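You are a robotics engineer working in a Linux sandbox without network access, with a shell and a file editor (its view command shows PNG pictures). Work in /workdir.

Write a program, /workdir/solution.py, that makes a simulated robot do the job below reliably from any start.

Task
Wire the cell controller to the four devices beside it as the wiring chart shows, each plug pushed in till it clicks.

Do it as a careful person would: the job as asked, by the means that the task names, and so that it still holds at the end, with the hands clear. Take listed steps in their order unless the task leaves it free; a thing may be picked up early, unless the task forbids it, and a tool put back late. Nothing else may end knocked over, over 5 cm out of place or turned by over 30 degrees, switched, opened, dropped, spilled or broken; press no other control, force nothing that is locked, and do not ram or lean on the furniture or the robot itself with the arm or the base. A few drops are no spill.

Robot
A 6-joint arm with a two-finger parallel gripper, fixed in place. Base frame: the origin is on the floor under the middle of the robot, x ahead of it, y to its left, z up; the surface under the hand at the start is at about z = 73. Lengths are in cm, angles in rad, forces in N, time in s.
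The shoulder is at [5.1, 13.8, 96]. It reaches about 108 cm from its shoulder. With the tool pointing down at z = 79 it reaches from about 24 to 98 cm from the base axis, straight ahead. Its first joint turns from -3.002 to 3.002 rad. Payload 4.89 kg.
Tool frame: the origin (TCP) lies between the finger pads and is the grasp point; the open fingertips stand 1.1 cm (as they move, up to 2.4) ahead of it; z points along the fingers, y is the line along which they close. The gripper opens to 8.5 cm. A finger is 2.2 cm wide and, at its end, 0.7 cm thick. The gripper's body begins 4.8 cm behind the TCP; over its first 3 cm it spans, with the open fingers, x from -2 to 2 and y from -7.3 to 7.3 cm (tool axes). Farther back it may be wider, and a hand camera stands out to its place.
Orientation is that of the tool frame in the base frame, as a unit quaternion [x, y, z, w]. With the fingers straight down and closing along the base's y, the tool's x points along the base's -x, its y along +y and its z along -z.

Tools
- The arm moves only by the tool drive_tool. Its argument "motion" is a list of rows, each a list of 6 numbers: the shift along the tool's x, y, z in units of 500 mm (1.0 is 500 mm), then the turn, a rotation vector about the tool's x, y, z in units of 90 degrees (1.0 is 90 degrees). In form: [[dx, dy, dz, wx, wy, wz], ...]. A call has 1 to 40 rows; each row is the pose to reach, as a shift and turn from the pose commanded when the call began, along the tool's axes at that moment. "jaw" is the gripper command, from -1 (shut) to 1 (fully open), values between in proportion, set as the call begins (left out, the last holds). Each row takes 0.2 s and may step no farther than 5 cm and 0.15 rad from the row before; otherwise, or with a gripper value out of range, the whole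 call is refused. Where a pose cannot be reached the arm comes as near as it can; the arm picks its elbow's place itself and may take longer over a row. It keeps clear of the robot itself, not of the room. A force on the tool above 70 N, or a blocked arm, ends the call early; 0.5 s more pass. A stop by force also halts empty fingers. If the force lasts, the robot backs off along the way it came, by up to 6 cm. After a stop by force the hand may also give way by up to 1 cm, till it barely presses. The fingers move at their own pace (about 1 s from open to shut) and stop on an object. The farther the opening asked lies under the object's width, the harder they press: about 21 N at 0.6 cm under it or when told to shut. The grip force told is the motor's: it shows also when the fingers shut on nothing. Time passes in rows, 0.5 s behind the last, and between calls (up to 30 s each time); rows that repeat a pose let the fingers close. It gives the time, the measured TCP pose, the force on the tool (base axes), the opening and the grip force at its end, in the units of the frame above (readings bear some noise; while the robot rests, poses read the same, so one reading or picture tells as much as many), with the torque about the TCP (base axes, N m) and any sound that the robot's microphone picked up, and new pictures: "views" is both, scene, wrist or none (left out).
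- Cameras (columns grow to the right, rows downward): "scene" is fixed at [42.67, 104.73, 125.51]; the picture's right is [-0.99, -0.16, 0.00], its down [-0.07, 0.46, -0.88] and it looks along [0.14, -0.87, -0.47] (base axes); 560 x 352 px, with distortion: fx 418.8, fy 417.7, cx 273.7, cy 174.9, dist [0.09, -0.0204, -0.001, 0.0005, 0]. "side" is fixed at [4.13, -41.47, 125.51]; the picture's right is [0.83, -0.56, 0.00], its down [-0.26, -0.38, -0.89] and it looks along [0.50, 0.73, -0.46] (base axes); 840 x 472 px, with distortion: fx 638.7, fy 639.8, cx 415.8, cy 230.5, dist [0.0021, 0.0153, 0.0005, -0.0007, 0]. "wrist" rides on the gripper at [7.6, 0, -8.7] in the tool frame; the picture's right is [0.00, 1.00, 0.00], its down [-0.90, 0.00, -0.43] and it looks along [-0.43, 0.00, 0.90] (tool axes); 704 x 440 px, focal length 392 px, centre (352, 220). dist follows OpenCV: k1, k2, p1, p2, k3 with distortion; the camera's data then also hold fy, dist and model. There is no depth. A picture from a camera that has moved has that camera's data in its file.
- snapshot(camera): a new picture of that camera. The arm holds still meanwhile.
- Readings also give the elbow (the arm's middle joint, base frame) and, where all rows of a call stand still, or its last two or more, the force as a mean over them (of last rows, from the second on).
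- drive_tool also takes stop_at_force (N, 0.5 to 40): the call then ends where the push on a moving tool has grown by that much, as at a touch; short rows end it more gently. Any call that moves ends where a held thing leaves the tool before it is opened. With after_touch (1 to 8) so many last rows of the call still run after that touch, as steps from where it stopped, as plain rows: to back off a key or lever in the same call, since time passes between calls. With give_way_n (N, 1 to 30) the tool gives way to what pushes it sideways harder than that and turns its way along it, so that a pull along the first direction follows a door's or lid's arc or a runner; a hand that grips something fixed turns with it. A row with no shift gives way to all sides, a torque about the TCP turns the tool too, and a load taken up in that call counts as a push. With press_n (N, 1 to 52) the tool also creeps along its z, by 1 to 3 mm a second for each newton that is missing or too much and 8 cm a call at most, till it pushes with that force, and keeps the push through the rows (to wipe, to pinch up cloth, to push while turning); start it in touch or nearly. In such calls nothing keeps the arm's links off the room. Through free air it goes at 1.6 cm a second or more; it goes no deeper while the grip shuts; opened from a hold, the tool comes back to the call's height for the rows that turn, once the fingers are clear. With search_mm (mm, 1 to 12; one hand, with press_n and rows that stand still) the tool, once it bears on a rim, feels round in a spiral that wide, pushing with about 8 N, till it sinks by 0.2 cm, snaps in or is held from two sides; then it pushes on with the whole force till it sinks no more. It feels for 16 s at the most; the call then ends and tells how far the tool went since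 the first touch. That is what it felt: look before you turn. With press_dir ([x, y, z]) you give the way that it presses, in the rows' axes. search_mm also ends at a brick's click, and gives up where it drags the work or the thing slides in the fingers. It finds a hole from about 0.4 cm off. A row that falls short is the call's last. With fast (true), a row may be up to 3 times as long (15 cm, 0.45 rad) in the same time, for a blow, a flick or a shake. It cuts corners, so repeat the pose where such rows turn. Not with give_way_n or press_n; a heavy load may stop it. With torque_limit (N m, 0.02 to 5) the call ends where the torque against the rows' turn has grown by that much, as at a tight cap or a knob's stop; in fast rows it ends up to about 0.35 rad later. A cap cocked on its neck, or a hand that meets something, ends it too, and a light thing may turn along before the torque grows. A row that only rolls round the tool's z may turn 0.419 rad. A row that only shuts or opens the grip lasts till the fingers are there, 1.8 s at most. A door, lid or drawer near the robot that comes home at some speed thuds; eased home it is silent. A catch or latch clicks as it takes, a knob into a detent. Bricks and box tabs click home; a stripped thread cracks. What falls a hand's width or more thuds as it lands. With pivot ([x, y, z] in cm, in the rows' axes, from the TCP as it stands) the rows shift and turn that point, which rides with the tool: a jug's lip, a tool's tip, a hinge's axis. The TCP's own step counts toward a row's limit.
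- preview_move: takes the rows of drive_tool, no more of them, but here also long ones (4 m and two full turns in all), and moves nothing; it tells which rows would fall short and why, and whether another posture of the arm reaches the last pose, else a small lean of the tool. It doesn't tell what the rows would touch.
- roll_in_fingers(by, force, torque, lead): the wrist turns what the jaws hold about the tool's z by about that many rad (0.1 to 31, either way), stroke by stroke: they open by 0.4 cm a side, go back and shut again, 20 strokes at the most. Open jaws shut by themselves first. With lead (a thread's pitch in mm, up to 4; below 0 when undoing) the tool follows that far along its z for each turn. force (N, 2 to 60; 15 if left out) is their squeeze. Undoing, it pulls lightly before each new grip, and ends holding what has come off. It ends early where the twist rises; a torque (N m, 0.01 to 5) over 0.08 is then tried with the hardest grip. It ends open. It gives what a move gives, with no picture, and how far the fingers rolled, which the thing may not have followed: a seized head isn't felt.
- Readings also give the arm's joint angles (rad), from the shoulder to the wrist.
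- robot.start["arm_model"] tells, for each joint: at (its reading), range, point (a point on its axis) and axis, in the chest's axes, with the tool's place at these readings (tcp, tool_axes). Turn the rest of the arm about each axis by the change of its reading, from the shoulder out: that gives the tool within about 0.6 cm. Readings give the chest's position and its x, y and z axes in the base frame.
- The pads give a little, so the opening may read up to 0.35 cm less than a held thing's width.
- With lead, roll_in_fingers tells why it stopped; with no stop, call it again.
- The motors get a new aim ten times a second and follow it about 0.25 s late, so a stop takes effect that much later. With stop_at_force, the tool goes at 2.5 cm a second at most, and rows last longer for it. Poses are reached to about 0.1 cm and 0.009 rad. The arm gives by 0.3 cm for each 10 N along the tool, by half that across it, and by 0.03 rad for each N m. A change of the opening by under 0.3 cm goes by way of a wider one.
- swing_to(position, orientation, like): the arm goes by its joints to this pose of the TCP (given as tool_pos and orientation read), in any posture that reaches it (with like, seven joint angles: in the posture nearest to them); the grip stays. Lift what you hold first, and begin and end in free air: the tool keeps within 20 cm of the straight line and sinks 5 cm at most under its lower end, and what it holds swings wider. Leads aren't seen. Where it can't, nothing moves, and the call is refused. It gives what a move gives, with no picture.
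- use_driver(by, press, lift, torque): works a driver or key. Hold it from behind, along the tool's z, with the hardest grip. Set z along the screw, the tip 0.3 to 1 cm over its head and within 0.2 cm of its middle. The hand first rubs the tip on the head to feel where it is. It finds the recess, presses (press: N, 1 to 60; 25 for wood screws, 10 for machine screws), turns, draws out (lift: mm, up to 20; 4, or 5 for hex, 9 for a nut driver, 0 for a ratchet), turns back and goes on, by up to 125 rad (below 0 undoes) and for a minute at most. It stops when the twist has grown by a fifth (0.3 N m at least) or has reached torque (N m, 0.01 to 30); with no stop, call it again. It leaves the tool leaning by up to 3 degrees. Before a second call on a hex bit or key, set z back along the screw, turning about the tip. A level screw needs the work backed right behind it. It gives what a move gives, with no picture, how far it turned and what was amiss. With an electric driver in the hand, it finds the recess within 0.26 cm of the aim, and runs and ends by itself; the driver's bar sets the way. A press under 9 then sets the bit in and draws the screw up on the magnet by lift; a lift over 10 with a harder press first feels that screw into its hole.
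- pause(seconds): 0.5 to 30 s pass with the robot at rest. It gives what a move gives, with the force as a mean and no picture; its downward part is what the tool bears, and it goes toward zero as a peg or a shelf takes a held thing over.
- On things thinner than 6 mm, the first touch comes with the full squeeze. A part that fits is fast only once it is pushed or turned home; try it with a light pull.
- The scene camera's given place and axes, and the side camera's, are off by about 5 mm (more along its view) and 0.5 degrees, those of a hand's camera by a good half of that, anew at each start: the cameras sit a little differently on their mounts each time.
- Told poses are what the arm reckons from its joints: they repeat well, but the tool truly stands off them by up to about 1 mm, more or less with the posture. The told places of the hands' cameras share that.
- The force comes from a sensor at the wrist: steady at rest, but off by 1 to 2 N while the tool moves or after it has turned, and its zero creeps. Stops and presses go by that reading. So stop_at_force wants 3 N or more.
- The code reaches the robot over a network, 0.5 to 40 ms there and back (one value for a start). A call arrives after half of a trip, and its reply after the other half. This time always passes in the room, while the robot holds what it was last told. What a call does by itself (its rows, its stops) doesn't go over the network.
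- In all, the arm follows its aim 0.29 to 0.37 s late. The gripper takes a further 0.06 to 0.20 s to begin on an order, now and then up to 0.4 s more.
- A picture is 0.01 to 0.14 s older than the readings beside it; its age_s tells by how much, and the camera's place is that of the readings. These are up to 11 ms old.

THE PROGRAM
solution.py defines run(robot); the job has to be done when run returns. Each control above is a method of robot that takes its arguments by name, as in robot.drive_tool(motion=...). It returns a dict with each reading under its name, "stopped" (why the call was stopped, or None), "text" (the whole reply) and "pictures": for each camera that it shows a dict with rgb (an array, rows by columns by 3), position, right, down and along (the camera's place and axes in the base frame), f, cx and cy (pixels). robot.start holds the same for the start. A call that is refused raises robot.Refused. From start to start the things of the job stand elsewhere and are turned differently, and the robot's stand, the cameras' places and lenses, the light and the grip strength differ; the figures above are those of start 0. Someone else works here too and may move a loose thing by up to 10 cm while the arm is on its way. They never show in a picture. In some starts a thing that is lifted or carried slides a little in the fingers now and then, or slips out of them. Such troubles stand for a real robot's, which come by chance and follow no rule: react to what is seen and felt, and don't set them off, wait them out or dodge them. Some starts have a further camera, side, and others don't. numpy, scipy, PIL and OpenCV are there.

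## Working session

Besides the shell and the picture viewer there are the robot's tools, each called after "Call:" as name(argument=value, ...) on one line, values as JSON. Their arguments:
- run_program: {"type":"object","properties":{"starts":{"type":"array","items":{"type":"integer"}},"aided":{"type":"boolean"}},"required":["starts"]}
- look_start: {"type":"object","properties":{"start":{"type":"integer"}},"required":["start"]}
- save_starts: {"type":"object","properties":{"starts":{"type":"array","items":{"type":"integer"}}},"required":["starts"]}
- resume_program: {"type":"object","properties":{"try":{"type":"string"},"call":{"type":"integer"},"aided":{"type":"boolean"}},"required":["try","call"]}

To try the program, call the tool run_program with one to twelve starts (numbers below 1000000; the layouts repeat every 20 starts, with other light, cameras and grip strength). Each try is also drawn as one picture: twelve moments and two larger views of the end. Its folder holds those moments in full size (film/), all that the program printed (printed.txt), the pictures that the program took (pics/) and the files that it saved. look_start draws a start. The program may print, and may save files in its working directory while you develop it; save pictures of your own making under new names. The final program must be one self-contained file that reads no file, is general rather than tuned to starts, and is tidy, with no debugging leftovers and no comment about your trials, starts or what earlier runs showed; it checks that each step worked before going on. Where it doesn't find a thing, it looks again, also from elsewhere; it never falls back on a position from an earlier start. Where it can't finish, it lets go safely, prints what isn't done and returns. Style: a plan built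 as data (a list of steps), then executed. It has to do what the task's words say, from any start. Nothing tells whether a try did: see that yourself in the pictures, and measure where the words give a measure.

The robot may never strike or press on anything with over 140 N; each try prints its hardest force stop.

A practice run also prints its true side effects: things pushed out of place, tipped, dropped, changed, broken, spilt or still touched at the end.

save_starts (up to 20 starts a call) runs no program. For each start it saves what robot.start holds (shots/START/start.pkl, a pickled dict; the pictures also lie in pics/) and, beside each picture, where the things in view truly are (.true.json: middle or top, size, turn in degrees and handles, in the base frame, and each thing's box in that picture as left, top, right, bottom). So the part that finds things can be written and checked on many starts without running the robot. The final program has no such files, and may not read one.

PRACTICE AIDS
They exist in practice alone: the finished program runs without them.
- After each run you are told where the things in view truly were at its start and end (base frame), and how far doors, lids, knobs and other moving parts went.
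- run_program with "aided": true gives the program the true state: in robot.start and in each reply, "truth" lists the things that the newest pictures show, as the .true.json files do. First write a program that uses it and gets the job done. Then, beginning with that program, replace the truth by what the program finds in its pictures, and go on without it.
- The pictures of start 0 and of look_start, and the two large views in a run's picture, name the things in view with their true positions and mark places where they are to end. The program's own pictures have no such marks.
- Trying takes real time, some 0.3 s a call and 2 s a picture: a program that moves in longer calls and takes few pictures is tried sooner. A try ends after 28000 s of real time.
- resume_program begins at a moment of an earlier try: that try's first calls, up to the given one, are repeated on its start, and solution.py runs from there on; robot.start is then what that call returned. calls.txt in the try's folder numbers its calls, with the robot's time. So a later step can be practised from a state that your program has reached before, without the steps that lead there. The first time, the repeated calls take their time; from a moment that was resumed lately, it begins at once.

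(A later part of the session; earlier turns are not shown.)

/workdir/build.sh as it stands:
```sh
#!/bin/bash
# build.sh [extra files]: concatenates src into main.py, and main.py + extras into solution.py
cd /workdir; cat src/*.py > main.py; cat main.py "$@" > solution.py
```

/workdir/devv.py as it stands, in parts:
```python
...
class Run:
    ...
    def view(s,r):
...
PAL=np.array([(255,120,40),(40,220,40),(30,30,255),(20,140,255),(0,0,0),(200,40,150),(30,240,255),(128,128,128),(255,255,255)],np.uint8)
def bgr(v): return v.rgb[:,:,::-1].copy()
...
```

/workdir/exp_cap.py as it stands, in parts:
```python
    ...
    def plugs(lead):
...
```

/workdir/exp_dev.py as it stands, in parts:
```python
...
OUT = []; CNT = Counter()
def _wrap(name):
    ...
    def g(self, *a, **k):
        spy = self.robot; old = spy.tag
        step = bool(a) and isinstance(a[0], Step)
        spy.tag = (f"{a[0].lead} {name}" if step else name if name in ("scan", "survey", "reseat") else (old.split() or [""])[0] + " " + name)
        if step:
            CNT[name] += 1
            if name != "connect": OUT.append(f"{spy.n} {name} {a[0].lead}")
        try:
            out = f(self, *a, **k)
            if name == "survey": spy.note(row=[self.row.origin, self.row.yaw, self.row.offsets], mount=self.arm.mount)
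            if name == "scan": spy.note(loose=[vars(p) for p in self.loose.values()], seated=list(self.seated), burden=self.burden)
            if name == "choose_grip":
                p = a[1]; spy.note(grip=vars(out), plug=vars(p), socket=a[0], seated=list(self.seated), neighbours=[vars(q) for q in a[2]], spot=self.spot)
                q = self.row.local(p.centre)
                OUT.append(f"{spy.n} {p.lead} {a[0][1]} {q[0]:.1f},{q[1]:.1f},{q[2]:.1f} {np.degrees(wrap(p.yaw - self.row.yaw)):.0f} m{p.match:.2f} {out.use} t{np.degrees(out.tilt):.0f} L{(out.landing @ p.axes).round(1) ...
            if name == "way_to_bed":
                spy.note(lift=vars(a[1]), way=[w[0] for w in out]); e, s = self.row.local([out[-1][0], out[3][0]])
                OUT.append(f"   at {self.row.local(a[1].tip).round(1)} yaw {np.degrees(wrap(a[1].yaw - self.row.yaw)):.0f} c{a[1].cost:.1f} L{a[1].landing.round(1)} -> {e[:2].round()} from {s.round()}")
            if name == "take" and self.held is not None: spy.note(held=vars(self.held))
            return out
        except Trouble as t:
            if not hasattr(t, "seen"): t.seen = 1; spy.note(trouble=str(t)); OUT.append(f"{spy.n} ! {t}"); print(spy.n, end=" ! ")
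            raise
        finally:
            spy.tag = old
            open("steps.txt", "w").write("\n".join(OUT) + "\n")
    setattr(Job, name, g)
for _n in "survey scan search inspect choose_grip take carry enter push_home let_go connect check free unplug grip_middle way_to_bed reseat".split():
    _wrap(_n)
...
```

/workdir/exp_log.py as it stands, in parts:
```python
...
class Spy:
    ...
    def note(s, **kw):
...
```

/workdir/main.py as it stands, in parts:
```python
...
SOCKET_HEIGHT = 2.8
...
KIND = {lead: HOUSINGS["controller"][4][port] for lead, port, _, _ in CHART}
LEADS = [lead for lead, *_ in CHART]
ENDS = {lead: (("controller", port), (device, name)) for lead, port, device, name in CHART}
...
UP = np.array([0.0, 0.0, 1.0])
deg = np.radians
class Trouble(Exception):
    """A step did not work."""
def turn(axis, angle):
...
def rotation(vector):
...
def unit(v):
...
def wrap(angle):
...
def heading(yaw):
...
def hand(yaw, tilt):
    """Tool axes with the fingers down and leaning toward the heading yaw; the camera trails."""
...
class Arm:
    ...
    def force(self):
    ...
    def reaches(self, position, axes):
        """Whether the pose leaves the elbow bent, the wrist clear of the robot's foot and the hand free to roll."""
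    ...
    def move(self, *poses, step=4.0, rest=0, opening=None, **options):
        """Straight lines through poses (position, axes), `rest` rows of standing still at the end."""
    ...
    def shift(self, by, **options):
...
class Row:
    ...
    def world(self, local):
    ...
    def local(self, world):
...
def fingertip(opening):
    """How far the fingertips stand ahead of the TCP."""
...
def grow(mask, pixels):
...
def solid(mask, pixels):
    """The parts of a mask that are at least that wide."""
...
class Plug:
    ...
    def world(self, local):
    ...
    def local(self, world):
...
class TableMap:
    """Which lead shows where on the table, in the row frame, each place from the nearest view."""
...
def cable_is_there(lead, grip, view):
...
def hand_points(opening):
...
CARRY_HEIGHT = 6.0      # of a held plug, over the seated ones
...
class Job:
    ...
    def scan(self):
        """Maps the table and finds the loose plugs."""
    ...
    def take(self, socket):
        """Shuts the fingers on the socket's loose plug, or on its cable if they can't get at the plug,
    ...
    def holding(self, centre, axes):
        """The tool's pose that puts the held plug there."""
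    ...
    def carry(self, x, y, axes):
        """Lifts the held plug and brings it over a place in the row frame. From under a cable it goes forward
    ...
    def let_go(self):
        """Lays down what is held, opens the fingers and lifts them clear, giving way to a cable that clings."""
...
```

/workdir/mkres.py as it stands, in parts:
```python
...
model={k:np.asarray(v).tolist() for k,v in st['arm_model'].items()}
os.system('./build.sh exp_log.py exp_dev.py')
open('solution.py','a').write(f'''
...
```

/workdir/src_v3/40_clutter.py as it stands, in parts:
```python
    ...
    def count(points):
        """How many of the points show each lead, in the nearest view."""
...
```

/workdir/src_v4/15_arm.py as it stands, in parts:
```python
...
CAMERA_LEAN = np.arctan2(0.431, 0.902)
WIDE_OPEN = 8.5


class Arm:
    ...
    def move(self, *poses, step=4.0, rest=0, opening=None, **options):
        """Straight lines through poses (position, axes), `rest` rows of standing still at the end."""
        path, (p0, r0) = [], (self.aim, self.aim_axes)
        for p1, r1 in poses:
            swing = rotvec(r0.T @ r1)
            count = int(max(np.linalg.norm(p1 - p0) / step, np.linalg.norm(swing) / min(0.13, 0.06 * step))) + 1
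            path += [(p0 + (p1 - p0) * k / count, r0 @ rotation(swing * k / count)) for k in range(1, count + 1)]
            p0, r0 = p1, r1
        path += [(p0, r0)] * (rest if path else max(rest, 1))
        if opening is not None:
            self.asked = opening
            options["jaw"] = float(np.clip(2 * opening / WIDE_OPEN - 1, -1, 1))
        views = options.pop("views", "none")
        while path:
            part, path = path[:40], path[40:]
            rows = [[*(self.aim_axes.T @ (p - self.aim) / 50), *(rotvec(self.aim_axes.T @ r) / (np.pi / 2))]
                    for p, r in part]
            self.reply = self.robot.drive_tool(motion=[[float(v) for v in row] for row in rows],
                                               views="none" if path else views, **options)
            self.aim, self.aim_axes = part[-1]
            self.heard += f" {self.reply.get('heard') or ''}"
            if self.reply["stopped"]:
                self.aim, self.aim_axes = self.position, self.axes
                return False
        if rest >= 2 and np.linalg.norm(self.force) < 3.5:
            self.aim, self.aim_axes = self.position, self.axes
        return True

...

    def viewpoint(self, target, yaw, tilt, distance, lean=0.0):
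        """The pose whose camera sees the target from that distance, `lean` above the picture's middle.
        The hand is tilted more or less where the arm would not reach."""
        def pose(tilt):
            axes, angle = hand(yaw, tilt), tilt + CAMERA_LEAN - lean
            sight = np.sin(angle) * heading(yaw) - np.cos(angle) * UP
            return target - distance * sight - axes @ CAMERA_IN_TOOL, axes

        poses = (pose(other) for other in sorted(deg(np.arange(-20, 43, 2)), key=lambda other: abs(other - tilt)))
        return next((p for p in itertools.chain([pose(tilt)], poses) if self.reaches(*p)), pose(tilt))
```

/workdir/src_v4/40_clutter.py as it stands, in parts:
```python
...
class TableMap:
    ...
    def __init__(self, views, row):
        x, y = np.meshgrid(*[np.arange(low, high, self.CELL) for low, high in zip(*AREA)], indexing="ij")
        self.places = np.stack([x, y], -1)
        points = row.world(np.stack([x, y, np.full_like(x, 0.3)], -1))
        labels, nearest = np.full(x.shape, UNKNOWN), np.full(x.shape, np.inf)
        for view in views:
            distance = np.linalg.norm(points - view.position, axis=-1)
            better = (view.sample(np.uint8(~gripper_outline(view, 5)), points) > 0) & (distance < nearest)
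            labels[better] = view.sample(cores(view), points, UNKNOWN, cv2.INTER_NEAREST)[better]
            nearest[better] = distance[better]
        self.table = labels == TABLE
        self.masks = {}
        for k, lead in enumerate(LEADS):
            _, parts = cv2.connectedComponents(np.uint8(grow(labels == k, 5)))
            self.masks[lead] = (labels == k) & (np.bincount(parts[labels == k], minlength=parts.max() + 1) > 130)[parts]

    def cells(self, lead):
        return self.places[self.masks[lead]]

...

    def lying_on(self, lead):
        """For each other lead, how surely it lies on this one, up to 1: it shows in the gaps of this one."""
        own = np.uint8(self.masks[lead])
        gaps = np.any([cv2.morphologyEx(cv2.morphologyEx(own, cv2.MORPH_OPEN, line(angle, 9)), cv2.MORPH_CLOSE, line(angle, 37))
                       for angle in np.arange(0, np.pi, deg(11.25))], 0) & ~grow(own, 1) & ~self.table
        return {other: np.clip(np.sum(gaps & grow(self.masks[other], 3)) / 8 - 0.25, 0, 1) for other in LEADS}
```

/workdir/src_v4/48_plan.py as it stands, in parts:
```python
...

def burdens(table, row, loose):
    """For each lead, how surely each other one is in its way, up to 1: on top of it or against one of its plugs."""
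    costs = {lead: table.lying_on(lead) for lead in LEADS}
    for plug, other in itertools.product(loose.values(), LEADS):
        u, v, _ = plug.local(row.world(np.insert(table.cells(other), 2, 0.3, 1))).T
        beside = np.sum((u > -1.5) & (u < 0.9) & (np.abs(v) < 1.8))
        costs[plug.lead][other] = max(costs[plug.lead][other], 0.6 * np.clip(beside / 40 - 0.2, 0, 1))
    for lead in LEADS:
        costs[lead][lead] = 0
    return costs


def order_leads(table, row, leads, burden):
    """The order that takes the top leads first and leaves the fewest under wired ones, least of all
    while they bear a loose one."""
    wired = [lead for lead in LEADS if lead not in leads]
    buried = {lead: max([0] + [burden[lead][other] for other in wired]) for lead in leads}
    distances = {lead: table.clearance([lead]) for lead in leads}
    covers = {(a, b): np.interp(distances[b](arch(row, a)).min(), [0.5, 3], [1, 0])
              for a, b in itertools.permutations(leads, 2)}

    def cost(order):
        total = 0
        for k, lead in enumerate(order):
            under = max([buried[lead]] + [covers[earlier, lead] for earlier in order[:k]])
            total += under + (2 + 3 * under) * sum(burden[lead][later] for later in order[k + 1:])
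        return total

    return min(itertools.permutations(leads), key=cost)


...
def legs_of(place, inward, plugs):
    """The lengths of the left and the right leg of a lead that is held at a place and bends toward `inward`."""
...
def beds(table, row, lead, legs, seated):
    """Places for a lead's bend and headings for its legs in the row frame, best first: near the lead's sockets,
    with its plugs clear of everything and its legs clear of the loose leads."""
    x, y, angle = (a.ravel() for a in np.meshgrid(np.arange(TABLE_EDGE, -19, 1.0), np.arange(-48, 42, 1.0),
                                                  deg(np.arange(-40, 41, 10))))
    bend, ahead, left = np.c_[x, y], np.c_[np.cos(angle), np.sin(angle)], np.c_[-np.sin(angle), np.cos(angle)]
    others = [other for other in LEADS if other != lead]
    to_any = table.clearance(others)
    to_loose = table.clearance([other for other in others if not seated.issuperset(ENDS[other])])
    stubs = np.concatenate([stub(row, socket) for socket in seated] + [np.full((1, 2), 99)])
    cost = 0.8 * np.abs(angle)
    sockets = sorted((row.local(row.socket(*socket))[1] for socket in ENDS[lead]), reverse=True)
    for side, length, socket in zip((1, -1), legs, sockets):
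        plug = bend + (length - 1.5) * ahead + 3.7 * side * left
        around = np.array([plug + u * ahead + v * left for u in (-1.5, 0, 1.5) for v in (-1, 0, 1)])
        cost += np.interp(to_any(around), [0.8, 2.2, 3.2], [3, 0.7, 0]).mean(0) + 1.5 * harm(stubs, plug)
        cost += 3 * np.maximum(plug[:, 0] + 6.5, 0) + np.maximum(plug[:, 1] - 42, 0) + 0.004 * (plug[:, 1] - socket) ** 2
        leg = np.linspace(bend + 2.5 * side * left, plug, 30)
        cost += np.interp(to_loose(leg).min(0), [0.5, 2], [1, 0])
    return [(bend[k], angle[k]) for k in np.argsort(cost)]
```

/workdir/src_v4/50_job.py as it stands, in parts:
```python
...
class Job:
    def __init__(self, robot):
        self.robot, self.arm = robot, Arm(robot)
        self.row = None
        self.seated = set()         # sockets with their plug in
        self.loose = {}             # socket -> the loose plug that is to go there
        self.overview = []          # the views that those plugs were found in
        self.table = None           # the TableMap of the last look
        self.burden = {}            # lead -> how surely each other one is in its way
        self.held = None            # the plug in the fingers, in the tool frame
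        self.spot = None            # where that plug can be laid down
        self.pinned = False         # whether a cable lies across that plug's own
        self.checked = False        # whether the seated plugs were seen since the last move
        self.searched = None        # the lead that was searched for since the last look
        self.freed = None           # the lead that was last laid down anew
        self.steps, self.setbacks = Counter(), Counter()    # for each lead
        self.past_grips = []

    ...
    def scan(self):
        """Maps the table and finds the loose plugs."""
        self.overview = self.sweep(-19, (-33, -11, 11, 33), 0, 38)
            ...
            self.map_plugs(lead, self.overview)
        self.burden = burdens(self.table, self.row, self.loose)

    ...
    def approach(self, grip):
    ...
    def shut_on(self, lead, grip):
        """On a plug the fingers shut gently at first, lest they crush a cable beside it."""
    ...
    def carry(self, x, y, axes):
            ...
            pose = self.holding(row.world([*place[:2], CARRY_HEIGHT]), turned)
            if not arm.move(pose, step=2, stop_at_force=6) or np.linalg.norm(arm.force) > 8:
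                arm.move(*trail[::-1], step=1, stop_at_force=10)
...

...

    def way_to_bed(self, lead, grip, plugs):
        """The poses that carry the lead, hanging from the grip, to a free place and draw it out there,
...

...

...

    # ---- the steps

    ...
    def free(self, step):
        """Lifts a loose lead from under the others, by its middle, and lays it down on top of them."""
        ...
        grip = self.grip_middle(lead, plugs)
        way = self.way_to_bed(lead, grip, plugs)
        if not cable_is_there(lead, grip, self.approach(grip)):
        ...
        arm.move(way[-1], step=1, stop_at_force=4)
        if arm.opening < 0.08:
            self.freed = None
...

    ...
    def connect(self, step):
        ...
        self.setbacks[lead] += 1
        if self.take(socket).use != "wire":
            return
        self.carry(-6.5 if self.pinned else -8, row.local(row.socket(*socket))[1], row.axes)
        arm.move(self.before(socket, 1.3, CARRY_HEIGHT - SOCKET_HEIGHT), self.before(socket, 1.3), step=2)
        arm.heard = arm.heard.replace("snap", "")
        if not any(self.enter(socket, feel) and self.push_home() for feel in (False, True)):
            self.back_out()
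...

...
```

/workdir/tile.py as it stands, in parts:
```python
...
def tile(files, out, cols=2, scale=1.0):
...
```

View /workdir/v/a.png

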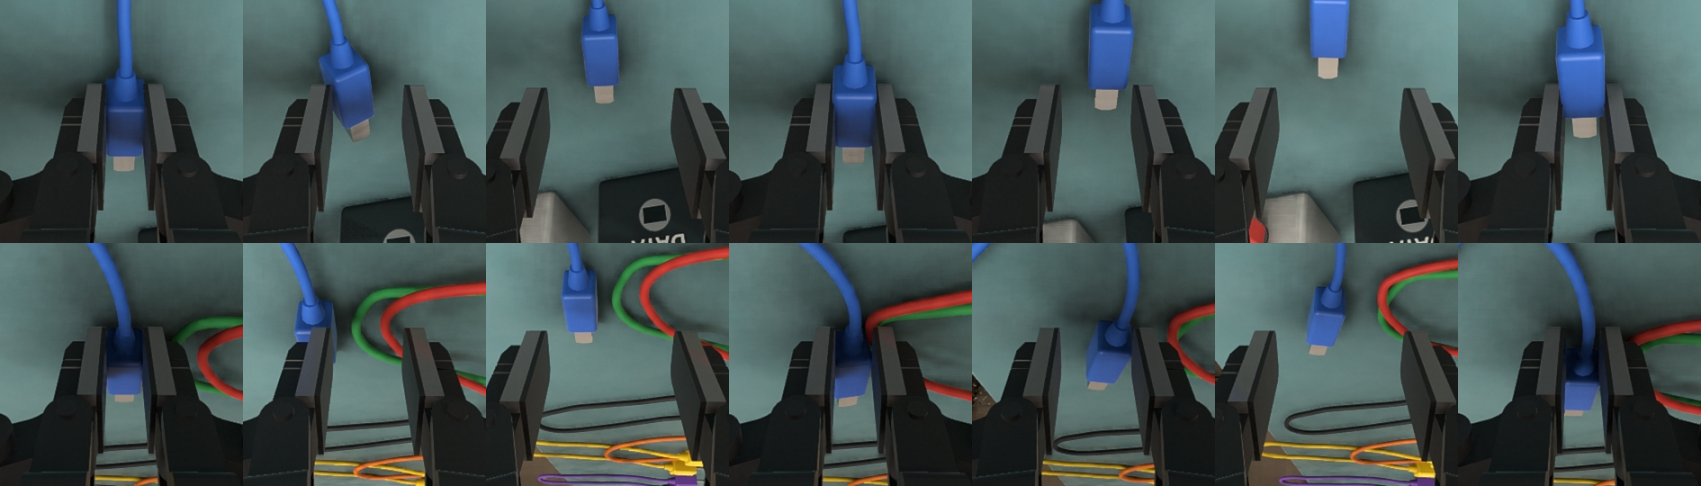

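```bash
cd /workdir && cat > e_roll.py <<'EOF'
def go(job, info):
    arm, row = job.arm, job.row; arm.asked = 0
    def tell(t): print(t, row.local(arm.position).round(1), arm.force.round(1), arm.opening, arm.heard); arm.move(rest=2, views="wrist")
    job.held = Plug("blue", np.array(info["held"]["centre"]), np.array(info["held"]["axes"]))
    job.seated = {s for l in ("red", "green") for s in ENDS[l]}
    for side in (1, -1, 1):
        tell("start")
        job.carry(-10, 37, row.axes)
        pose = job.holding(row.world([-10, 37, CARRY_HEIGHT]), row.axes @ turn("x", side * deg(65)))
        low = row.local(hand_points(3) @ pose[1].T + pose[0])[:, 2].min()
        print("low", low, arm.reaches(*pose))
        arm.move(pose, step=2)
        arm.shift((0.2 - low) * UP, step=1, stop_at_force=4); tell("rolled")
        arm.move(opening=3, rest=2); tell("open")
        arm.shift(3 * heading(row.yaw), step=3); tell("ahead")
        arm.shift(-3 * arm.aim_axes[:, 2], step=3); tell("back")
        held, job.held = job.held, None
        job.let_go(); job.scan()
        g = job.take([s for s, p in job.loose.items() if p.lead == "blue"][0]); print(g.use, arm.opening)
    job.let_go()
EOF
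sed -i 's/lift=last(.lift.),/lift=last("lift"),held=last("held"),/' mkres.py && python mkres.py e_roll.py 014_start91:196 && python -c "import solution" && rm -f log.jsonl && echo ok
```

```text
ok
```

Call:
resume_program(try="014_start91", call=196)

```text
start 91: the program ran to its end; ended at 621 s after 45 calls; force stops 0; side effects: none; picture: runs/023_start91/film.png
truly, at the start (base frame, cm): blue lead middle [54.9, 40.4, 73.4]; blue plug middle [64.5, 47.7, 73.7], turned -60.0 degrees; blue plug middle [65.2, 44.2, 73.7], turned -55.0 degrees; green lead middle [61.4, 53.8, 73.3]; green plug middle [70.8, 60.6, 73.7], turned -65.0 degrees; green plug middle [72.7, 56.6, 73.7], turned -65.0 degrees; red lead middle [59.0, 36.3, 73.4]; red plug middle [69.9, 38.6, 73.7], turned -87.0 degrees; red plug middle [70.7, 35.2, 73.7], turned -89.0 degrees; orange lead middle [61.5, 12.6, 73.4]; orange plug middle [72.4, 16.1, 73.7], turned -86.0 degrees; orange plug middle [72.7, 11.7, 73.7], turned -86.0 degrees; black lead middle [56.6, 23.2, 73.3]; black plug middle [67.2, 28.0, 73.7], turned -77.0 degrees; black plug middle [68.2, 23.8, 73.7], turned -77.0 degrees; purple lead middle [51.5, -2.1, 73.3]
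truly, at the end (base frame, cm): blue lead middle [49.2, 60.3, 68.0]; blue plug middle [45.9, 58.9, 51.3], turned 2.0 degrees; blue plug middle [62.8, 59.6, 73.8], turned 26.0 degrees; green lead middle [64.2, 38.6, 74.6]; green plug middle [75.3, 44.8, 75.9], turned -90.0 degrees; green plug middle [75.3, 32.3, 75.8], turned -90.0 degrees; red lead middle [64.9, 39.1, 75.1]; red plug middle [75.0, 49.1, 75.9], turned -88.0 degrees; red plug middle [75.1, 28.9, 75.8], turned -91.0 degrees; orange lead middle [61.5, 12.6, 73.4]; orange plug middle [72.4, 16.1, 73.7], turned -86.0 degrees; orange plug middle [72.7, 11.7, 73.7], turned -86.0 degrees; black lead middle [56.8, 23.2, 73.3]; black plug middle [67.7, 28.1, 73.7], turned -77.0 degrees; black plug middle [68.1, 23.7, 73.7], turned -69.0 degrees; purple lead middle [51.5, -2.1, 73.3]
start [-11.3  33.    2.7] [ 0.   0.2 -0.1] 1.4 
low 2.3091926154195477 True
rolled [-10.9  35.2   5.4] [ 0.1  0.1 -0.4] 1.4      
open [-10.9  35.1   5.2] [ 0.3  0.1 -0.1] 2.99        
ahead [-8.2 35.3  5.1] [ 0.1 -0.3  0.3] 2.99          
back [-8.6 32.5  6. ] [0.2 0.1 0. ] 2.99            
wire 1.4
start [-16.4  37.9   2.9] [ 0.2 -0.1  0.5] 1.4                          
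low 2.352311511496481 False
rolled [-10.9  38.    6.9] [-0.3 -0.4  0.1] 1.4                               
open [-10.9  38.    6.9] [ 0.  -0.4  0.2] 2.99                                 
ahead [-10.6  38.    7. ] [-0.1 -0.1  0. ] 2.99                                   
back [-10.9  38.3   7.8] [-0.1 -0.1 -0.6] 2.99                                     
45 ! Traceback (most recent call last):
  File "solution.py", line 1858, in run
    try: go(job,info)
         ~~^^^^^^^^^^
  File "solution.py", line 1850, in go
    g = job.take([s for s, p in job.loose.items() if p.lead == "blue"][0]); print(g.use, arm.opening)
  File "solution.py", line 1803, in g
    out = f(self, *a, **k)
  File "solution.py", line 1463, in take
    plug, neighbours, views = self.inspect(socket)
                              ~~~~~~~~~~~~^^^^^^^^
  File "solution.py", line 1803, in g
    out = f(self, *a, **k)
  File "solution.py", line 1390, in inspect
    raise Trouble(f"the {rough.lead} plug is not where it was")
<run_path>.Trouble: the blue plug is not where it was
END real 102 calls 45 {}
```

```bash
cd /workdir && python - <<'EOF'
import glob,cv2
from tile import tile
fs=sorted(glob.glob('runs/023_start91/pics/*wrist.png')); print(len(fs))
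ims=[cv2.imread(fs[i])[100:440,180:530] for i in (1,2,3,4,10,14,15,16,17,18)]
tile(ims,'v/a.png',5,0.8)
EOF
```

```text
25
```

View /workdir/v/a.png

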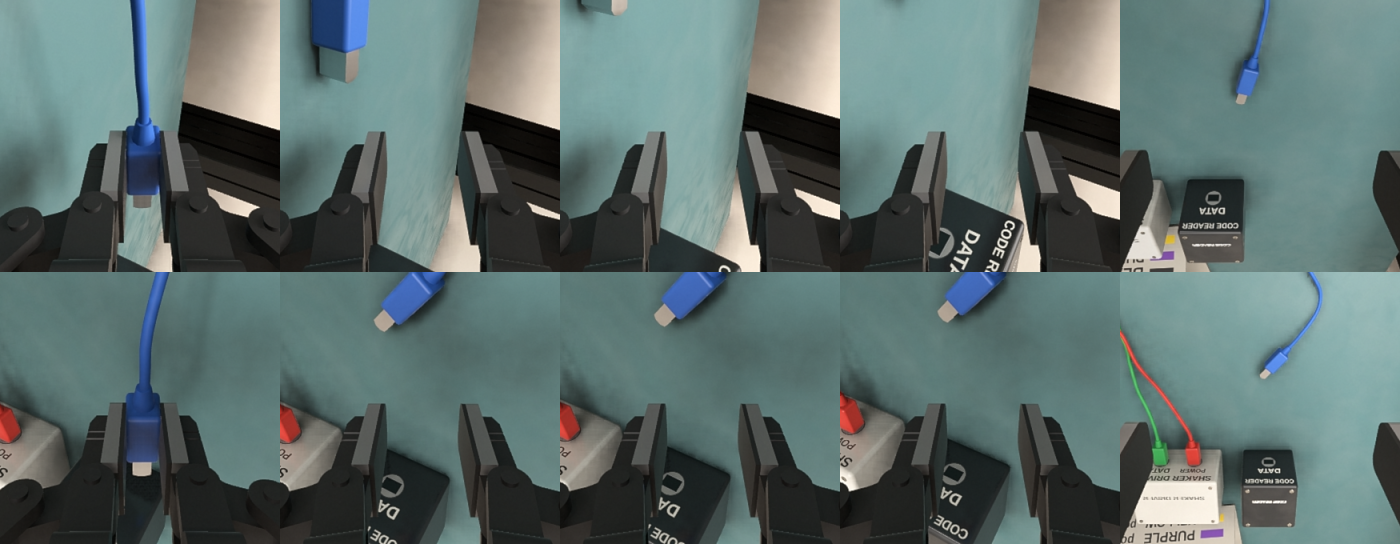

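```bash
cd /workdir && python - <<'EOF'
import re
def sub(f,a,b,n=1):
    s=open(f).read(); assert s.count(a)>=1,(f,a); open(f,'w').write(s.replace(a,b) if n==0 else s.replace(a,b,n))
# ---- arm: allowance for the sensor's drift
sub('src/15_arm.py','''WIDE_OPEN = 8.5
''','''WIDE_OPEN = 8.5
DRIFT = 6.0     # of the force sensor, for each rad that the hand turns
''')
sub('src/15_arm.py','''            p0, r0 = p1, r1
''','''            p0, r0 = p1, r1
            if "stop_at_force" in options:
                options["stop_at_force"] = float(min(options["stop_at_force"] + DRIFT * np.linalg.norm(swing), 30))
''')
sub('src/15_arm.py','''    def viewpoint(self''','''    def aloft(self, tip, yaw):
        """The pose with the shut fingertips at a place. Where the arm would not reach, the hand leans outward,
        and then stops short of the place."""
        out = unit((tip - self.shoulder) * [1, 1, 0])
        for short, lean in itertools.product(range(0, 30, 3), deg(np.arange(0, 51, 5))):
            axes = rotation(lean * np.cross(out, UP)) @ hand(yaw, 0)
            pose = tip - short * out - fingertip(0) * axes[:, 2], axes
            if self.reaches(*pose):
                return pose
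        return tip + fingertip(0) * UP, hand(yaw, 0)

    def viewpoint(self''')
# ---- table map
sub('src/40_clutter.py','''    def lying_on(self''','''    def touching(self):
        """The pairs of leads that touch or cross, each in both orders."""
        near = {lead: grow(mask, 3) for lead, mask in self.masks.items()}
        return {(a, b) for a, b in itertools.permutations(LEADS, 2) if np.sum(near[a] & near[b]) > 15}

    def lying_on(self''')
# ---- plan
sub('src/48_plan.py','''def burdens(table, row, loose):
    """For each lead, how surely each other one is in its way, up to 1: on top of it or against one of its plugs."""
    costs = {lead: table.lying_on(lead) for lead in LEADS}
''','''def burdens(table, row, loose, clasps):
    """For each lead, how surely each other one is in its way, up to 1: on top of it, clasped with it
    or against one of its plugs."""
    costs = {lead: table.lying_on(lead) for lead in LEADS}
    for a, b in clasps:
        costs[a][b] = max(costs[a][b], 0.5)
''')
sub('src/48_plan.py','''    """The order that takes the top leads first and leaves the fewest under wired ones, least of all
    while they bear a loose one."""''','''    """The order that parts overlapping leads early, takes the top leads first and leaves the fewest
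    under wired ones, least of all while they bear a loose one."""''')
sub('src/48_plan.py','''            under = max([buried[lead]] + [covers[earlier, lead] for earlier in order[:k]])
            total += under + (2 + 3 * under) * sum(burden[lead][later] for later in order[k + 1:])
''','''            layers = buried[lead] + sum(covers[earlier, lead] for earlier in order[:k])
            above = sum(burden[lead][later] for later in order[k + 1:])
            total += min(layers, 0.7 + 0.3 * layers) + (2 + 4 * layers + 0.5 * k) * above + 0.15 * k * buried[lead]
''')
sub('src/48_plan.py','deg(np.arange(-40, 41, 10))))','deg(np.arange(-80, 81, 10))))')
sub('src/48_plan.py','cost = 0.8 * np.abs(angle)','cost = 0.8 * np.abs(angle) + 3 * np.maximum(np.abs(angle) - deg(40), 0)')
sub('src/48_plan.py','''        cost += 3 * np.maximum(plug[:, 0] + 6.5, 0) + np.maximum(plug[:, 1] - 42, 0) + 0.004 * (plug[:, 1] - socket) ** 2
''','''        cost += 3 * np.maximum(plug[:, 0] + 6.5, 0) + 3 * np.maximum(-25 - plug[:, 0], 0)
        cost += np.maximum(np.abs(plug[:, 1] + 4) - 46, 0) + 0.004 * (plug[:, 1] - socket) ** 2
''')
# ---- job
J='src/50_job.py'
sub(J,'''        self.burden = {} ''','''        self.clasps = set(itertools.permutations(LEADS, 2))     # leads that have touched at every look
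        self.burden = {} ''')
sub(J,'''        self.burden = burdens(self.table, self.row, self.loose)''','''        self.clasps &= self.table.touching()
        self.burden = burdens(self.table, self.row, self.loose, self.clasps)''')
sub(J,'or np.linalg.norm(arm.force) > 8:','or np.linalg.norm(arm.force[:2]) > 8:')
s=open(J).read()
a=s.index('    def way_to_bed'); b=s.index('    # ---- the steps')
s=s[:a]+'''    def aloft(self, place, height, yaw):
        return self.arm.aloft(self.row.world([*place, height]), self.row.yaw + yaw)

    def way_to_bed(self, lead, grip, plugs):
        """How far the lead will hang from the grip, and the poses that carry it to a free place and draw it out
        there, with the inside of its bend toward the faces."""
        row = self.row
        place, yaw = row.local(grip.tip)[:2], wrap(grip.yaw - row.yaw)
        near = [cell for cell in self.table.cells(lead) - place if np.linalg.norm(cell) < 8]
        side = 1 if np.sum(near, 0) @ heading(yaw + np.pi / 2)[:2] > 0 else -1
        legs = legs_of(place, yaw + side * np.pi / 2, plugs)
        hang = legs.max()
        for bend, angle in beds(self.table, row, lead, legs, self.seated)[:2000]:
            ahead, turned = heading(angle)[:2], angle - side * np.pi / 2
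            if self.arm.reaches(row.world([*bend, 3]), hand(row.yaw + turned, 0)):
                way = [self.aloft((place + bend + hang * ahead) / 2, hang + 10, (yaw + turned) / 2)]
                way += [self.aloft(bend + out * ahead, height, turned) for out, height in
                        ((hang - 0.5, hang + 10), (hang - 0.5, hang + 1), (0.64 * hang, 0.62 * hang), (1.5, 2), (0, 0.5))]
                if all(self.arm.reaches(*pose) for pose in way):
                    return hang, way
        raise Trouble(f"there is no room for the {lead} lead")

    def lift_clear(self, grip, hang):
        """Lifts the held lead till it is past every wired one. Where a plug hooks on one, it pulls gently
        from other sides. Tells whether the lead came free."""
        arm, row = self.arm, self.row
        (x, y, _), yaw = row.local(grip.tip), wrap(grip.yaw - row.yaw)
        arm.move(grip.pose(grip.landing * [1, 1, 0] + UP), step=2, stop_at_force=5)
        for k, place in enumerate([(x, y), (4, y), (-8, min(y + 20, 40)), (-8, max(y - 20, -50)), (x, y)]):
            top = SOCKET_HEIGHT + np.sqrt((min(hang, 30) + 22) ** 2 - place[0] ** 2 - (place[1] - y) ** 2)
            if k and not arm.move(self.aloft(place, 30, yaw), step=2, stop_at_force=5):
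                continue
            if arm.move(self.aloft(place, max(top, hang + 10), yaw), step=2, stop_at_force=4):
                return True
        return False

'''+s[b:]
a=s.index('        way = self.way_to_bed(lead, grip, plugs)'); b=s.index('        if arm.opening < 0.08:')
s=s[:a]+'''        hang, way = self.way_to_bed(lead, grip, plugs)
        if not cable_is_there(lead, grip, self.approach(grip)):
            self.freed = None
            raise Trouble(f"the {lead} lead has moved")
        self.shut_on(lead, grip)
        clear = self.lift_clear(grip, hang)
        if arm.move(*way[:2], step=2, stop_at_force=5, rest=4) and arm.move(*way[2:-1], step=1, stop_at_force=6):
            arm.move(way[-1], step=1, stop_at_force=4)
        else:
            arm.move(self.aloft((-12, self.row.local(grip.tip)[1]), 20, wrap(grip.yaw - self.row.yaw)), step=2,
                     stop_at_force=8)
            arm.move(grip.pose(0.5 * UP), step=1.5, stop_at_force=8)
        if not clear:
            raise Trouble(f"the {lead} lead is caught")
'''+s[b:]
s=s.replace('''        if self.take(socket).use != "wire":
            return
''','''        if self.take(socket).use != "wire":
            return
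        if KIND[lead] == "data" and arm.opening < 1.5:
            self.setbacks[lead] += 2
            raise Trouble(f"the {lead} plug lies on its side")
''')
open(J,'w').write(s)
sub('exp_dev.py','''spy.note(lift=vars(a[1]), way=[w[0] for w in out]); e, s = self.row.local([out[-1][0], out[3][0]])''','''spy.note(lift=vars(a[1]), way=[w[0] for w in out[1]]); e, s = self.row.local([out[1][-1][0], out[1][2][0]])''')
sub('exp_dev.py','''            if name == "take" and''','''            if name == "lift_clear": OUT.append(f"{spy.n}   clear {out} hang {a[1]:.0f} at {self.row.local(self.arm.position).round()}")
            if name == "take" and''')
sub('exp_dev.py','way_to_bed reseat','way_to_bed lift_clear reseat')
EOF
./build.sh && cat t_v4b.py && time python t_v4.py
```

```text
from t_v4 import *
def f(run):
    R=Run(run); groups=[]
    for q in R.pics:
        if not groups or groups[-1][0]!=q['tag']: groups.append((q['tag'],[]))
        groups[-1][1].append(q)
    groups=[g for g in groups if g[0] in('scan','apex')]; out=[]; leads=iter(("black", "blue", "yellow", "red", "orange"))
    for a,b in zip(groups,groups[1:]):
        if a[0]=='scan' and b[0]=='apex' and len(out)<3:
            lead=next(leads); V=[R.view(q) for q in a[1][-4:]]; j=job(R,V); C=[R.view(q) for q in b[1]]; j.close_views=lambda *a:C
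            plugs=np.reshape([j.row.local(p.centre)[:2] for p in j.loose.values() if p.lead==lead],(-1,2)); t=time.time()
            im,px=top(R,V,z=.3,s=7,x0=-36,x1=1)
            try:
                g=j.grip_middle(lead,plugs); t1=time.time(); w=j.way_to_bed(lead,g,plugs); W=R.row.local([p[0] for p in w]); q=R.row.local(g.tip)
                print(run,lead,q.round(1),round(np.degrees(M.wrap(g.yaw-R.row.yaw))),round(g.cost,1),g.landing.round(1),W[3].round(1),W[-1].round(1),f"{t1-t:.1f} {time.time()-t1:.1f}s")
                cv2.line(im,*[px(q+s*M.heading(g.yaw-R.row.yaw)).tolist() for s in (-1.1,1.1)],(255,0,255),3); cv2.arrowedLine(im,px(W[-1]).tolist(),px(W[3]).tolist(),(255,255,255),2)
            except M.Trouble as e: print(run,e)
            cv2.putText(im,lead,(4,250),0,.6,(255,255,255),2); out.append(im)
    return out
with Pool(2) as p: tile(sum(p.map(f,['013_start60','013_start68','013_start71','013_start73']),[]),'v/a.png',3)
60 14 3s 0.1s ora blu gre pur yel bla red | pur/blu=0.5 bla/ora=1.0 ora/bla=1.0 blu/pur=1.0
61 14 3s 0.1s yel bla red blu gre ora pur | red/blu=1.0 blu/red=0.6 yel/ora=0.5 yel/pur=0.5 ora/yel=0.6 pur/yel=0.5
62 14 2s 0.1s yel bla red gre blu ora pur | bla/ora=1.0 ora/bla=0.5
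63 14 3s 0.1s yel bla red gre blu ora pur | bla/red=1.0 bla/ora=0.5 yel/ora=0.5 red/bla=0.5 ora/bla=1.0 ora/yel=0.5
65 14 3s 0.1s blu ora pur yel bla gre red | gre/blu=1.0 red/blu=0.5 blu/gre=1.0 blu/red=1.0 yel/ora=0.5 ora/yel=0.5
66 14 3s 0.1s blu ora pur yel bla red gre | gre/blu=0.5 blu/gre=1.0 yel/ora=0.5 ora/yel=0.5
67 14 3s 0.1s yel bla red gre blu ora pur | 
68 14 2s 0.1s red ora pur yel bla gre blu | bla/red=0.9 red/bla=1.0
69 14 3s 0.1s red yel gre blu ora pur bla | red/blu=1.0 blu/red=1.0 yel/pur=1.0 pur/yel=0.9
70 14 3s 0.1s yel bla red gre blu ora pur | red/blu=0.6 blu/red=0.5 bla/ora=0.5 yel/ora=0.5 ora/bla=1.0 yel/bla=0.5 ora/yel=0.5 bla/yel=0.5
71 14 3s 0.1s red ora gre pur yel bla blu | red/blu=1.0 blu/red=1.0 yel/ora=1.0 ora/yel=1.0
72 14 3s 0.1s yel ora red gre blu bla pur | bla/ora=0.5 ora/bla=0.5 yel/pur=1.0 pur/yel=1.0
73 14 3s 0.1s blu pur yel bla red gre ora | gre/blu=0.5 blu/gre=1.0 bla/red=0.5 red/bla=0.5 yel/pur=0.5 pur/yel=1.0
75 14 3s 0.1s yel blu bla red gre ora pur | gre/blu=1.0 red/blu=0.5 blu/gre=1.0 blu/red=0.5 bla/ora=1.0 yel/ora=1.0 ora/bla=1.0 yel/bla=1.0 ora/yel=1.0 bla/yel=1.0
76 14 3s 0.1s yel bla blu red gre ora pur | bla/red=1.0 yel/ora=0.5 red/bla=0.5 ora/yel=0.9
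77 14 3s 0.1s yel bla red gre blu ora pur | yel/ora=1.0 yel/pur=1.0 ora/yel=0.5 pur/yel=1.0
78 14 3s 0.1s ora blu pur yel bla red gre | gre/blu=0.5 blu/gre=0.5 yel/ora=1.0 ora/yel=1.0
79 14 3s 0.1s red ora pur gre blu yel bla | red/blu=0.5 blu/red=0.5 yel/pur=0.5 pur/yel=0.6
real	0m26.897s
user	0m52.478s
sys	0m0.333s
```

```bash
cd /workdir && sed -i 's/w=j.way_to_bed(lead,g,plugs);/w=j.way_to_bed(lead,g,plugs)[1];/; s/W\[3\]/W[2]/g' t_v4b.py && python t_v4b.py && ./build.sh exp_log.py exp_dev.py && python -c "import solution" && rm -f log.jsonl
```

```text
013_start68 black [-25.6   8.8   0.1] 93 2.3 [0. 0. 0.] [-7.7 -2.  25.7] [-29.5  -2.    2.9] 0.6 0.1s
013_start68 blue [-31.2  16.8   0. ] 7 2.5 [0. 0. 0.] [-10.1  17.2  26.7] [-31.5  25.    2.9] 0.7 0.1s
013_start68 yellow [-27.2 -21.1   0. ] -86 1.5 [0. 0. 0.] [ -6.8 -21.6  24.9] [-27.5 -18.    2.9] 0.9 0.1s
013_start71 black [-27.1  -5.5   0. ] -42 2.1 [0. 0. 0.] [-5.8 -2.  25.6] [-27.5  -2.    2.9] 0.7 0.1s
013_start71 blue [-29.3  11.6   0. ] 103 1.6 [0. 0. 0.] [-6.6 20.7 25.1] [-27.5  17.    2.9] 0.9 0.1s
013_start71 yellow [-31.2  -9.3   0. ] 20 1.3 [0. 0. 0.] [ -6.1 -25.   25.3] [-27.5 -25.    2.9] 0.7 0.1s
013_start60 black [-26.1   2.8   0. ] 67 1.6 [0. 0. 0.] [-12.9 -26.3  25.3] [-31.5 -37.    2.9] 0.7 0.1s
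013_start60 the blue lead lies where the fingers can't get at it
013_start60 yellow [-25.  -18.1   0. ] 73 1.4 [0. 0. 0.] [-10.5 -23.   24.9] [-31.5 -23.    2.9] 0.7 0.1s
013_start73 black [-24.6   6.1   0. ] 69 1.8 [0. 0. 0.] [-6.2 -0.2 25.6] [-27.5  -4.    2.9] 0.5 0.1s
013_start73 blue [-25.5  19.3   0. ] -46 2.2 [0. 0. 0.] [-6.3 22.3 25.4] [-26.5  15.    2.9] 0.8 0.1s
013_start73 yellow [-25.8 -20.    0. ] 86 4.5 [ 0.8 -0.9  1.4] [ -5.5 -20.   24.9] [-26.5 -20.    2.9] 0.8 0.1s
```

```bash
cd /workdir && python - <<'EOF'
from devv import *
R=Run(glob.glob('runs/01[12]_start60')[0][5:]); V=[R.view(q) for q in R.pics if q['tag']=='scan']
T=M.TableMap(V,R.row); im=np.full(T.table.shape+(3,),128,np.uint8); im[T.table]=255
for k,l in enumerate(M.LEADS): im[T.masks[l]]=PAL[k]
v=min(V,key=lambda v:R.row.local(v.position)[1])
tile([im[::-1,::-1].copy(),np.hstack([bgr(v)[::-1,::-1][:390,200:],PAL[v.labels][::-1,::-1][:390,200:]])],'v/a.png',1)
EOF
```

```text
(no output)
```

View /workdir/v/a.png

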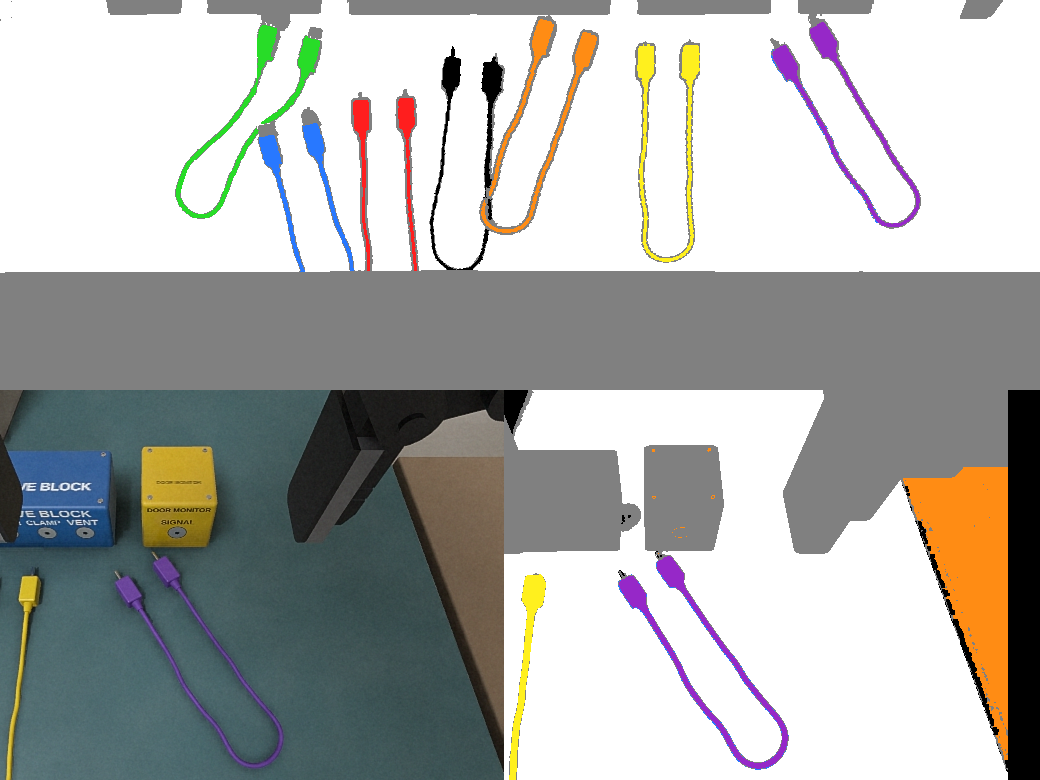

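```bash
cd /workdir && cat > t_fr.py <<'EOF'
from devv import *
for run in ('011_start60','013_start60','012_start70','012_start78','011_start66'):
    R=Run(run); V=[R.view(q) for q in R.pics if q['tag']=='scan'][:4]
    T=M.TableMap(V,R.row); o=[]
    for l in M.LEADS:
        n,parts=cv2.connectedComponents(np.uint8(M.grow(T.masks[l],5)))
        o.append(l[:3]+str([(int((T.masks[l]&(parts==k)).sum()),int((M.solid(T.masks[l],2)&(parts==k)).sum())) for k in range(1,n)]))
    print(run,*o)
EOF
python t_fr.py
```

```text
011_start60 blu[(981, 980), (1015, 1014), (141, 4)] gre[(2835, 2828)] red[(977, 973), (968, 968)] ora[(2467, 2451)] bla[(2389, 2341)] pur[(2693, 2683)] yel[(2502, 2487)]
013_start60 blu[(2688, 2682), (171, 20)] gre[(3038, 3030)] red[(2340, 2338)] ora[(2533, 2516)] bla[(2279, 2237)] pur[(2836, 2824)] yel[(2526, 2521)]
012_start70 blu[(822, 801), (993, 970)] gre[(1255, 1229), (1140, 1134)] red[(1122, 1119), (1187, 1157)] ora[(823, 725), (1029, 980)] bla[(2500, 2439)] pur[(1034, 1031), (1056, 1040)] yel[(1070, 1040), (180, 81), (1071, 1049)]
012_start78 blu[(812, 799), (892, 887)] gre[(2926, 2909)] red[(1160, 1160), (1147, 1147)] ora[(3081, 3064)] bla[(2415, 2388)] pur[(1191, 1189), (1229, 1225)] yel[(1186, 1183), (1106, 1106)]
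011_start66 blu[(990, 982), (976, 961)] gre[(3069, 3039)] red[(1161, 1158), (1173, 1172)] ora[(2748, 2739)] bla[(1072, 1067), (1033, 1002)] pur[(1213, 1207), (1108, 1108)] yel[(1006, 1005), (1040, 1035)]
```

```bash
cd /workdir && python - <<'EOF'
f='src/40_clutter.py'; s=open(f).read()
a='''            _, parts = cv2.connectedComponents(np.uint8(grow(labels == k, 5)))
            self.masks[lead] = (labels == k) & (np.bincount(parts[labels == k], minlength=parts.max() + 1) > 130)[parts]
'''
b='''            shown = (labels == k) & grow(solid(labels == k, 2), 1)
            count, parts = cv2.connectedComponents(np.uint8(grow(shown, 5)))
            self.masks[lead] = shown & (np.bincount(parts[shown], minlength=count) > 130)[parts]
'''
assert a in s; open(f,'w').write(s.replace(a,b))
EOF
./build.sh && python t_fr.py | cut -c1-100 && ./build.sh exp_log.py exp_dev.py && python -c "import solution" && rm -f log.jsonl && rm -rf src_v5 && cp -r src src_v5
```

```text
011_start60 blu[(978, 975), (1011, 1010)] gre[(2651, 2643)] red[(962, 959), (963, 963)] ora[(2321, 2
013_start60 blu[(2667, 2665)] gre[(2870, 2862)] red[(2305, 2304)] ora[(2389, 2374)] bla[(1198, 1164)
012_start70 blu[(948, 919), (779, 766)] gre[(1124, 1115), (1225, 1208)] red[(1110, 1103), (1124, 112
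012_start78 blu[(778, 767), (851, 842)] gre[(2899, 2886)] red[(1137, 1137), (1123, 1122)] ora[(3041,
011_start66 blu[(956, 948), (935, 926)] gre[(3038, 3021)] red[(1132, 1131), (1142, 1142)] ora[(2700,
```

```bash
cd /workdir && python - <<'EOF'
f='src/40_clutter.py'; s=open(f).read()
a=s[s.index('            shown = (labels == k) & grow(solid'):s.index('    def cells')]
b='''            count, parts = cv2.connectedComponents(np.uint8(grow(labels == k, 5)))
            self.masks[lead] = (labels == k) & (np.bincount(parts[solid(labels == k, 2)], minlength=count) > 130)[parts]

'''
open(f,'w').write(s.replace(a,b))
EOF
./build.sh && python t_fr.py | cut -c1-100 && ./build.sh exp_log.py exp_dev.py && python -c "import solution" && rm -f log.jsonl && rm -rf src_v5 && cp -r src src_v5
```

```text
011_start60 blu[(981, 980), (1015, 1014)] gre[(2835, 2828)] red[(977, 973), (968, 968)] ora[(2467, 2
013_start60 blu[(2688, 2682)] gre[(3038, 3030)] red[(2340, 2338)] ora[(2533, 2516)] bla[(2279, 2237)
012_start70 blu[(822, 801), (993, 970)] gre[(1255, 1229), (1140, 1134)] red[(1122, 1119), (1187, 115
012_start78 blu[(812, 799), (892, 887)] gre[(2926, 2909)] red[(1160, 1160), (1147, 1147)] ora[(3081,
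011_start66 blu[(990, 982), (976, 961)] gre[(3069, 3039)] red[(1161, 1158), (1173, 1172)] ora[(2748,
```

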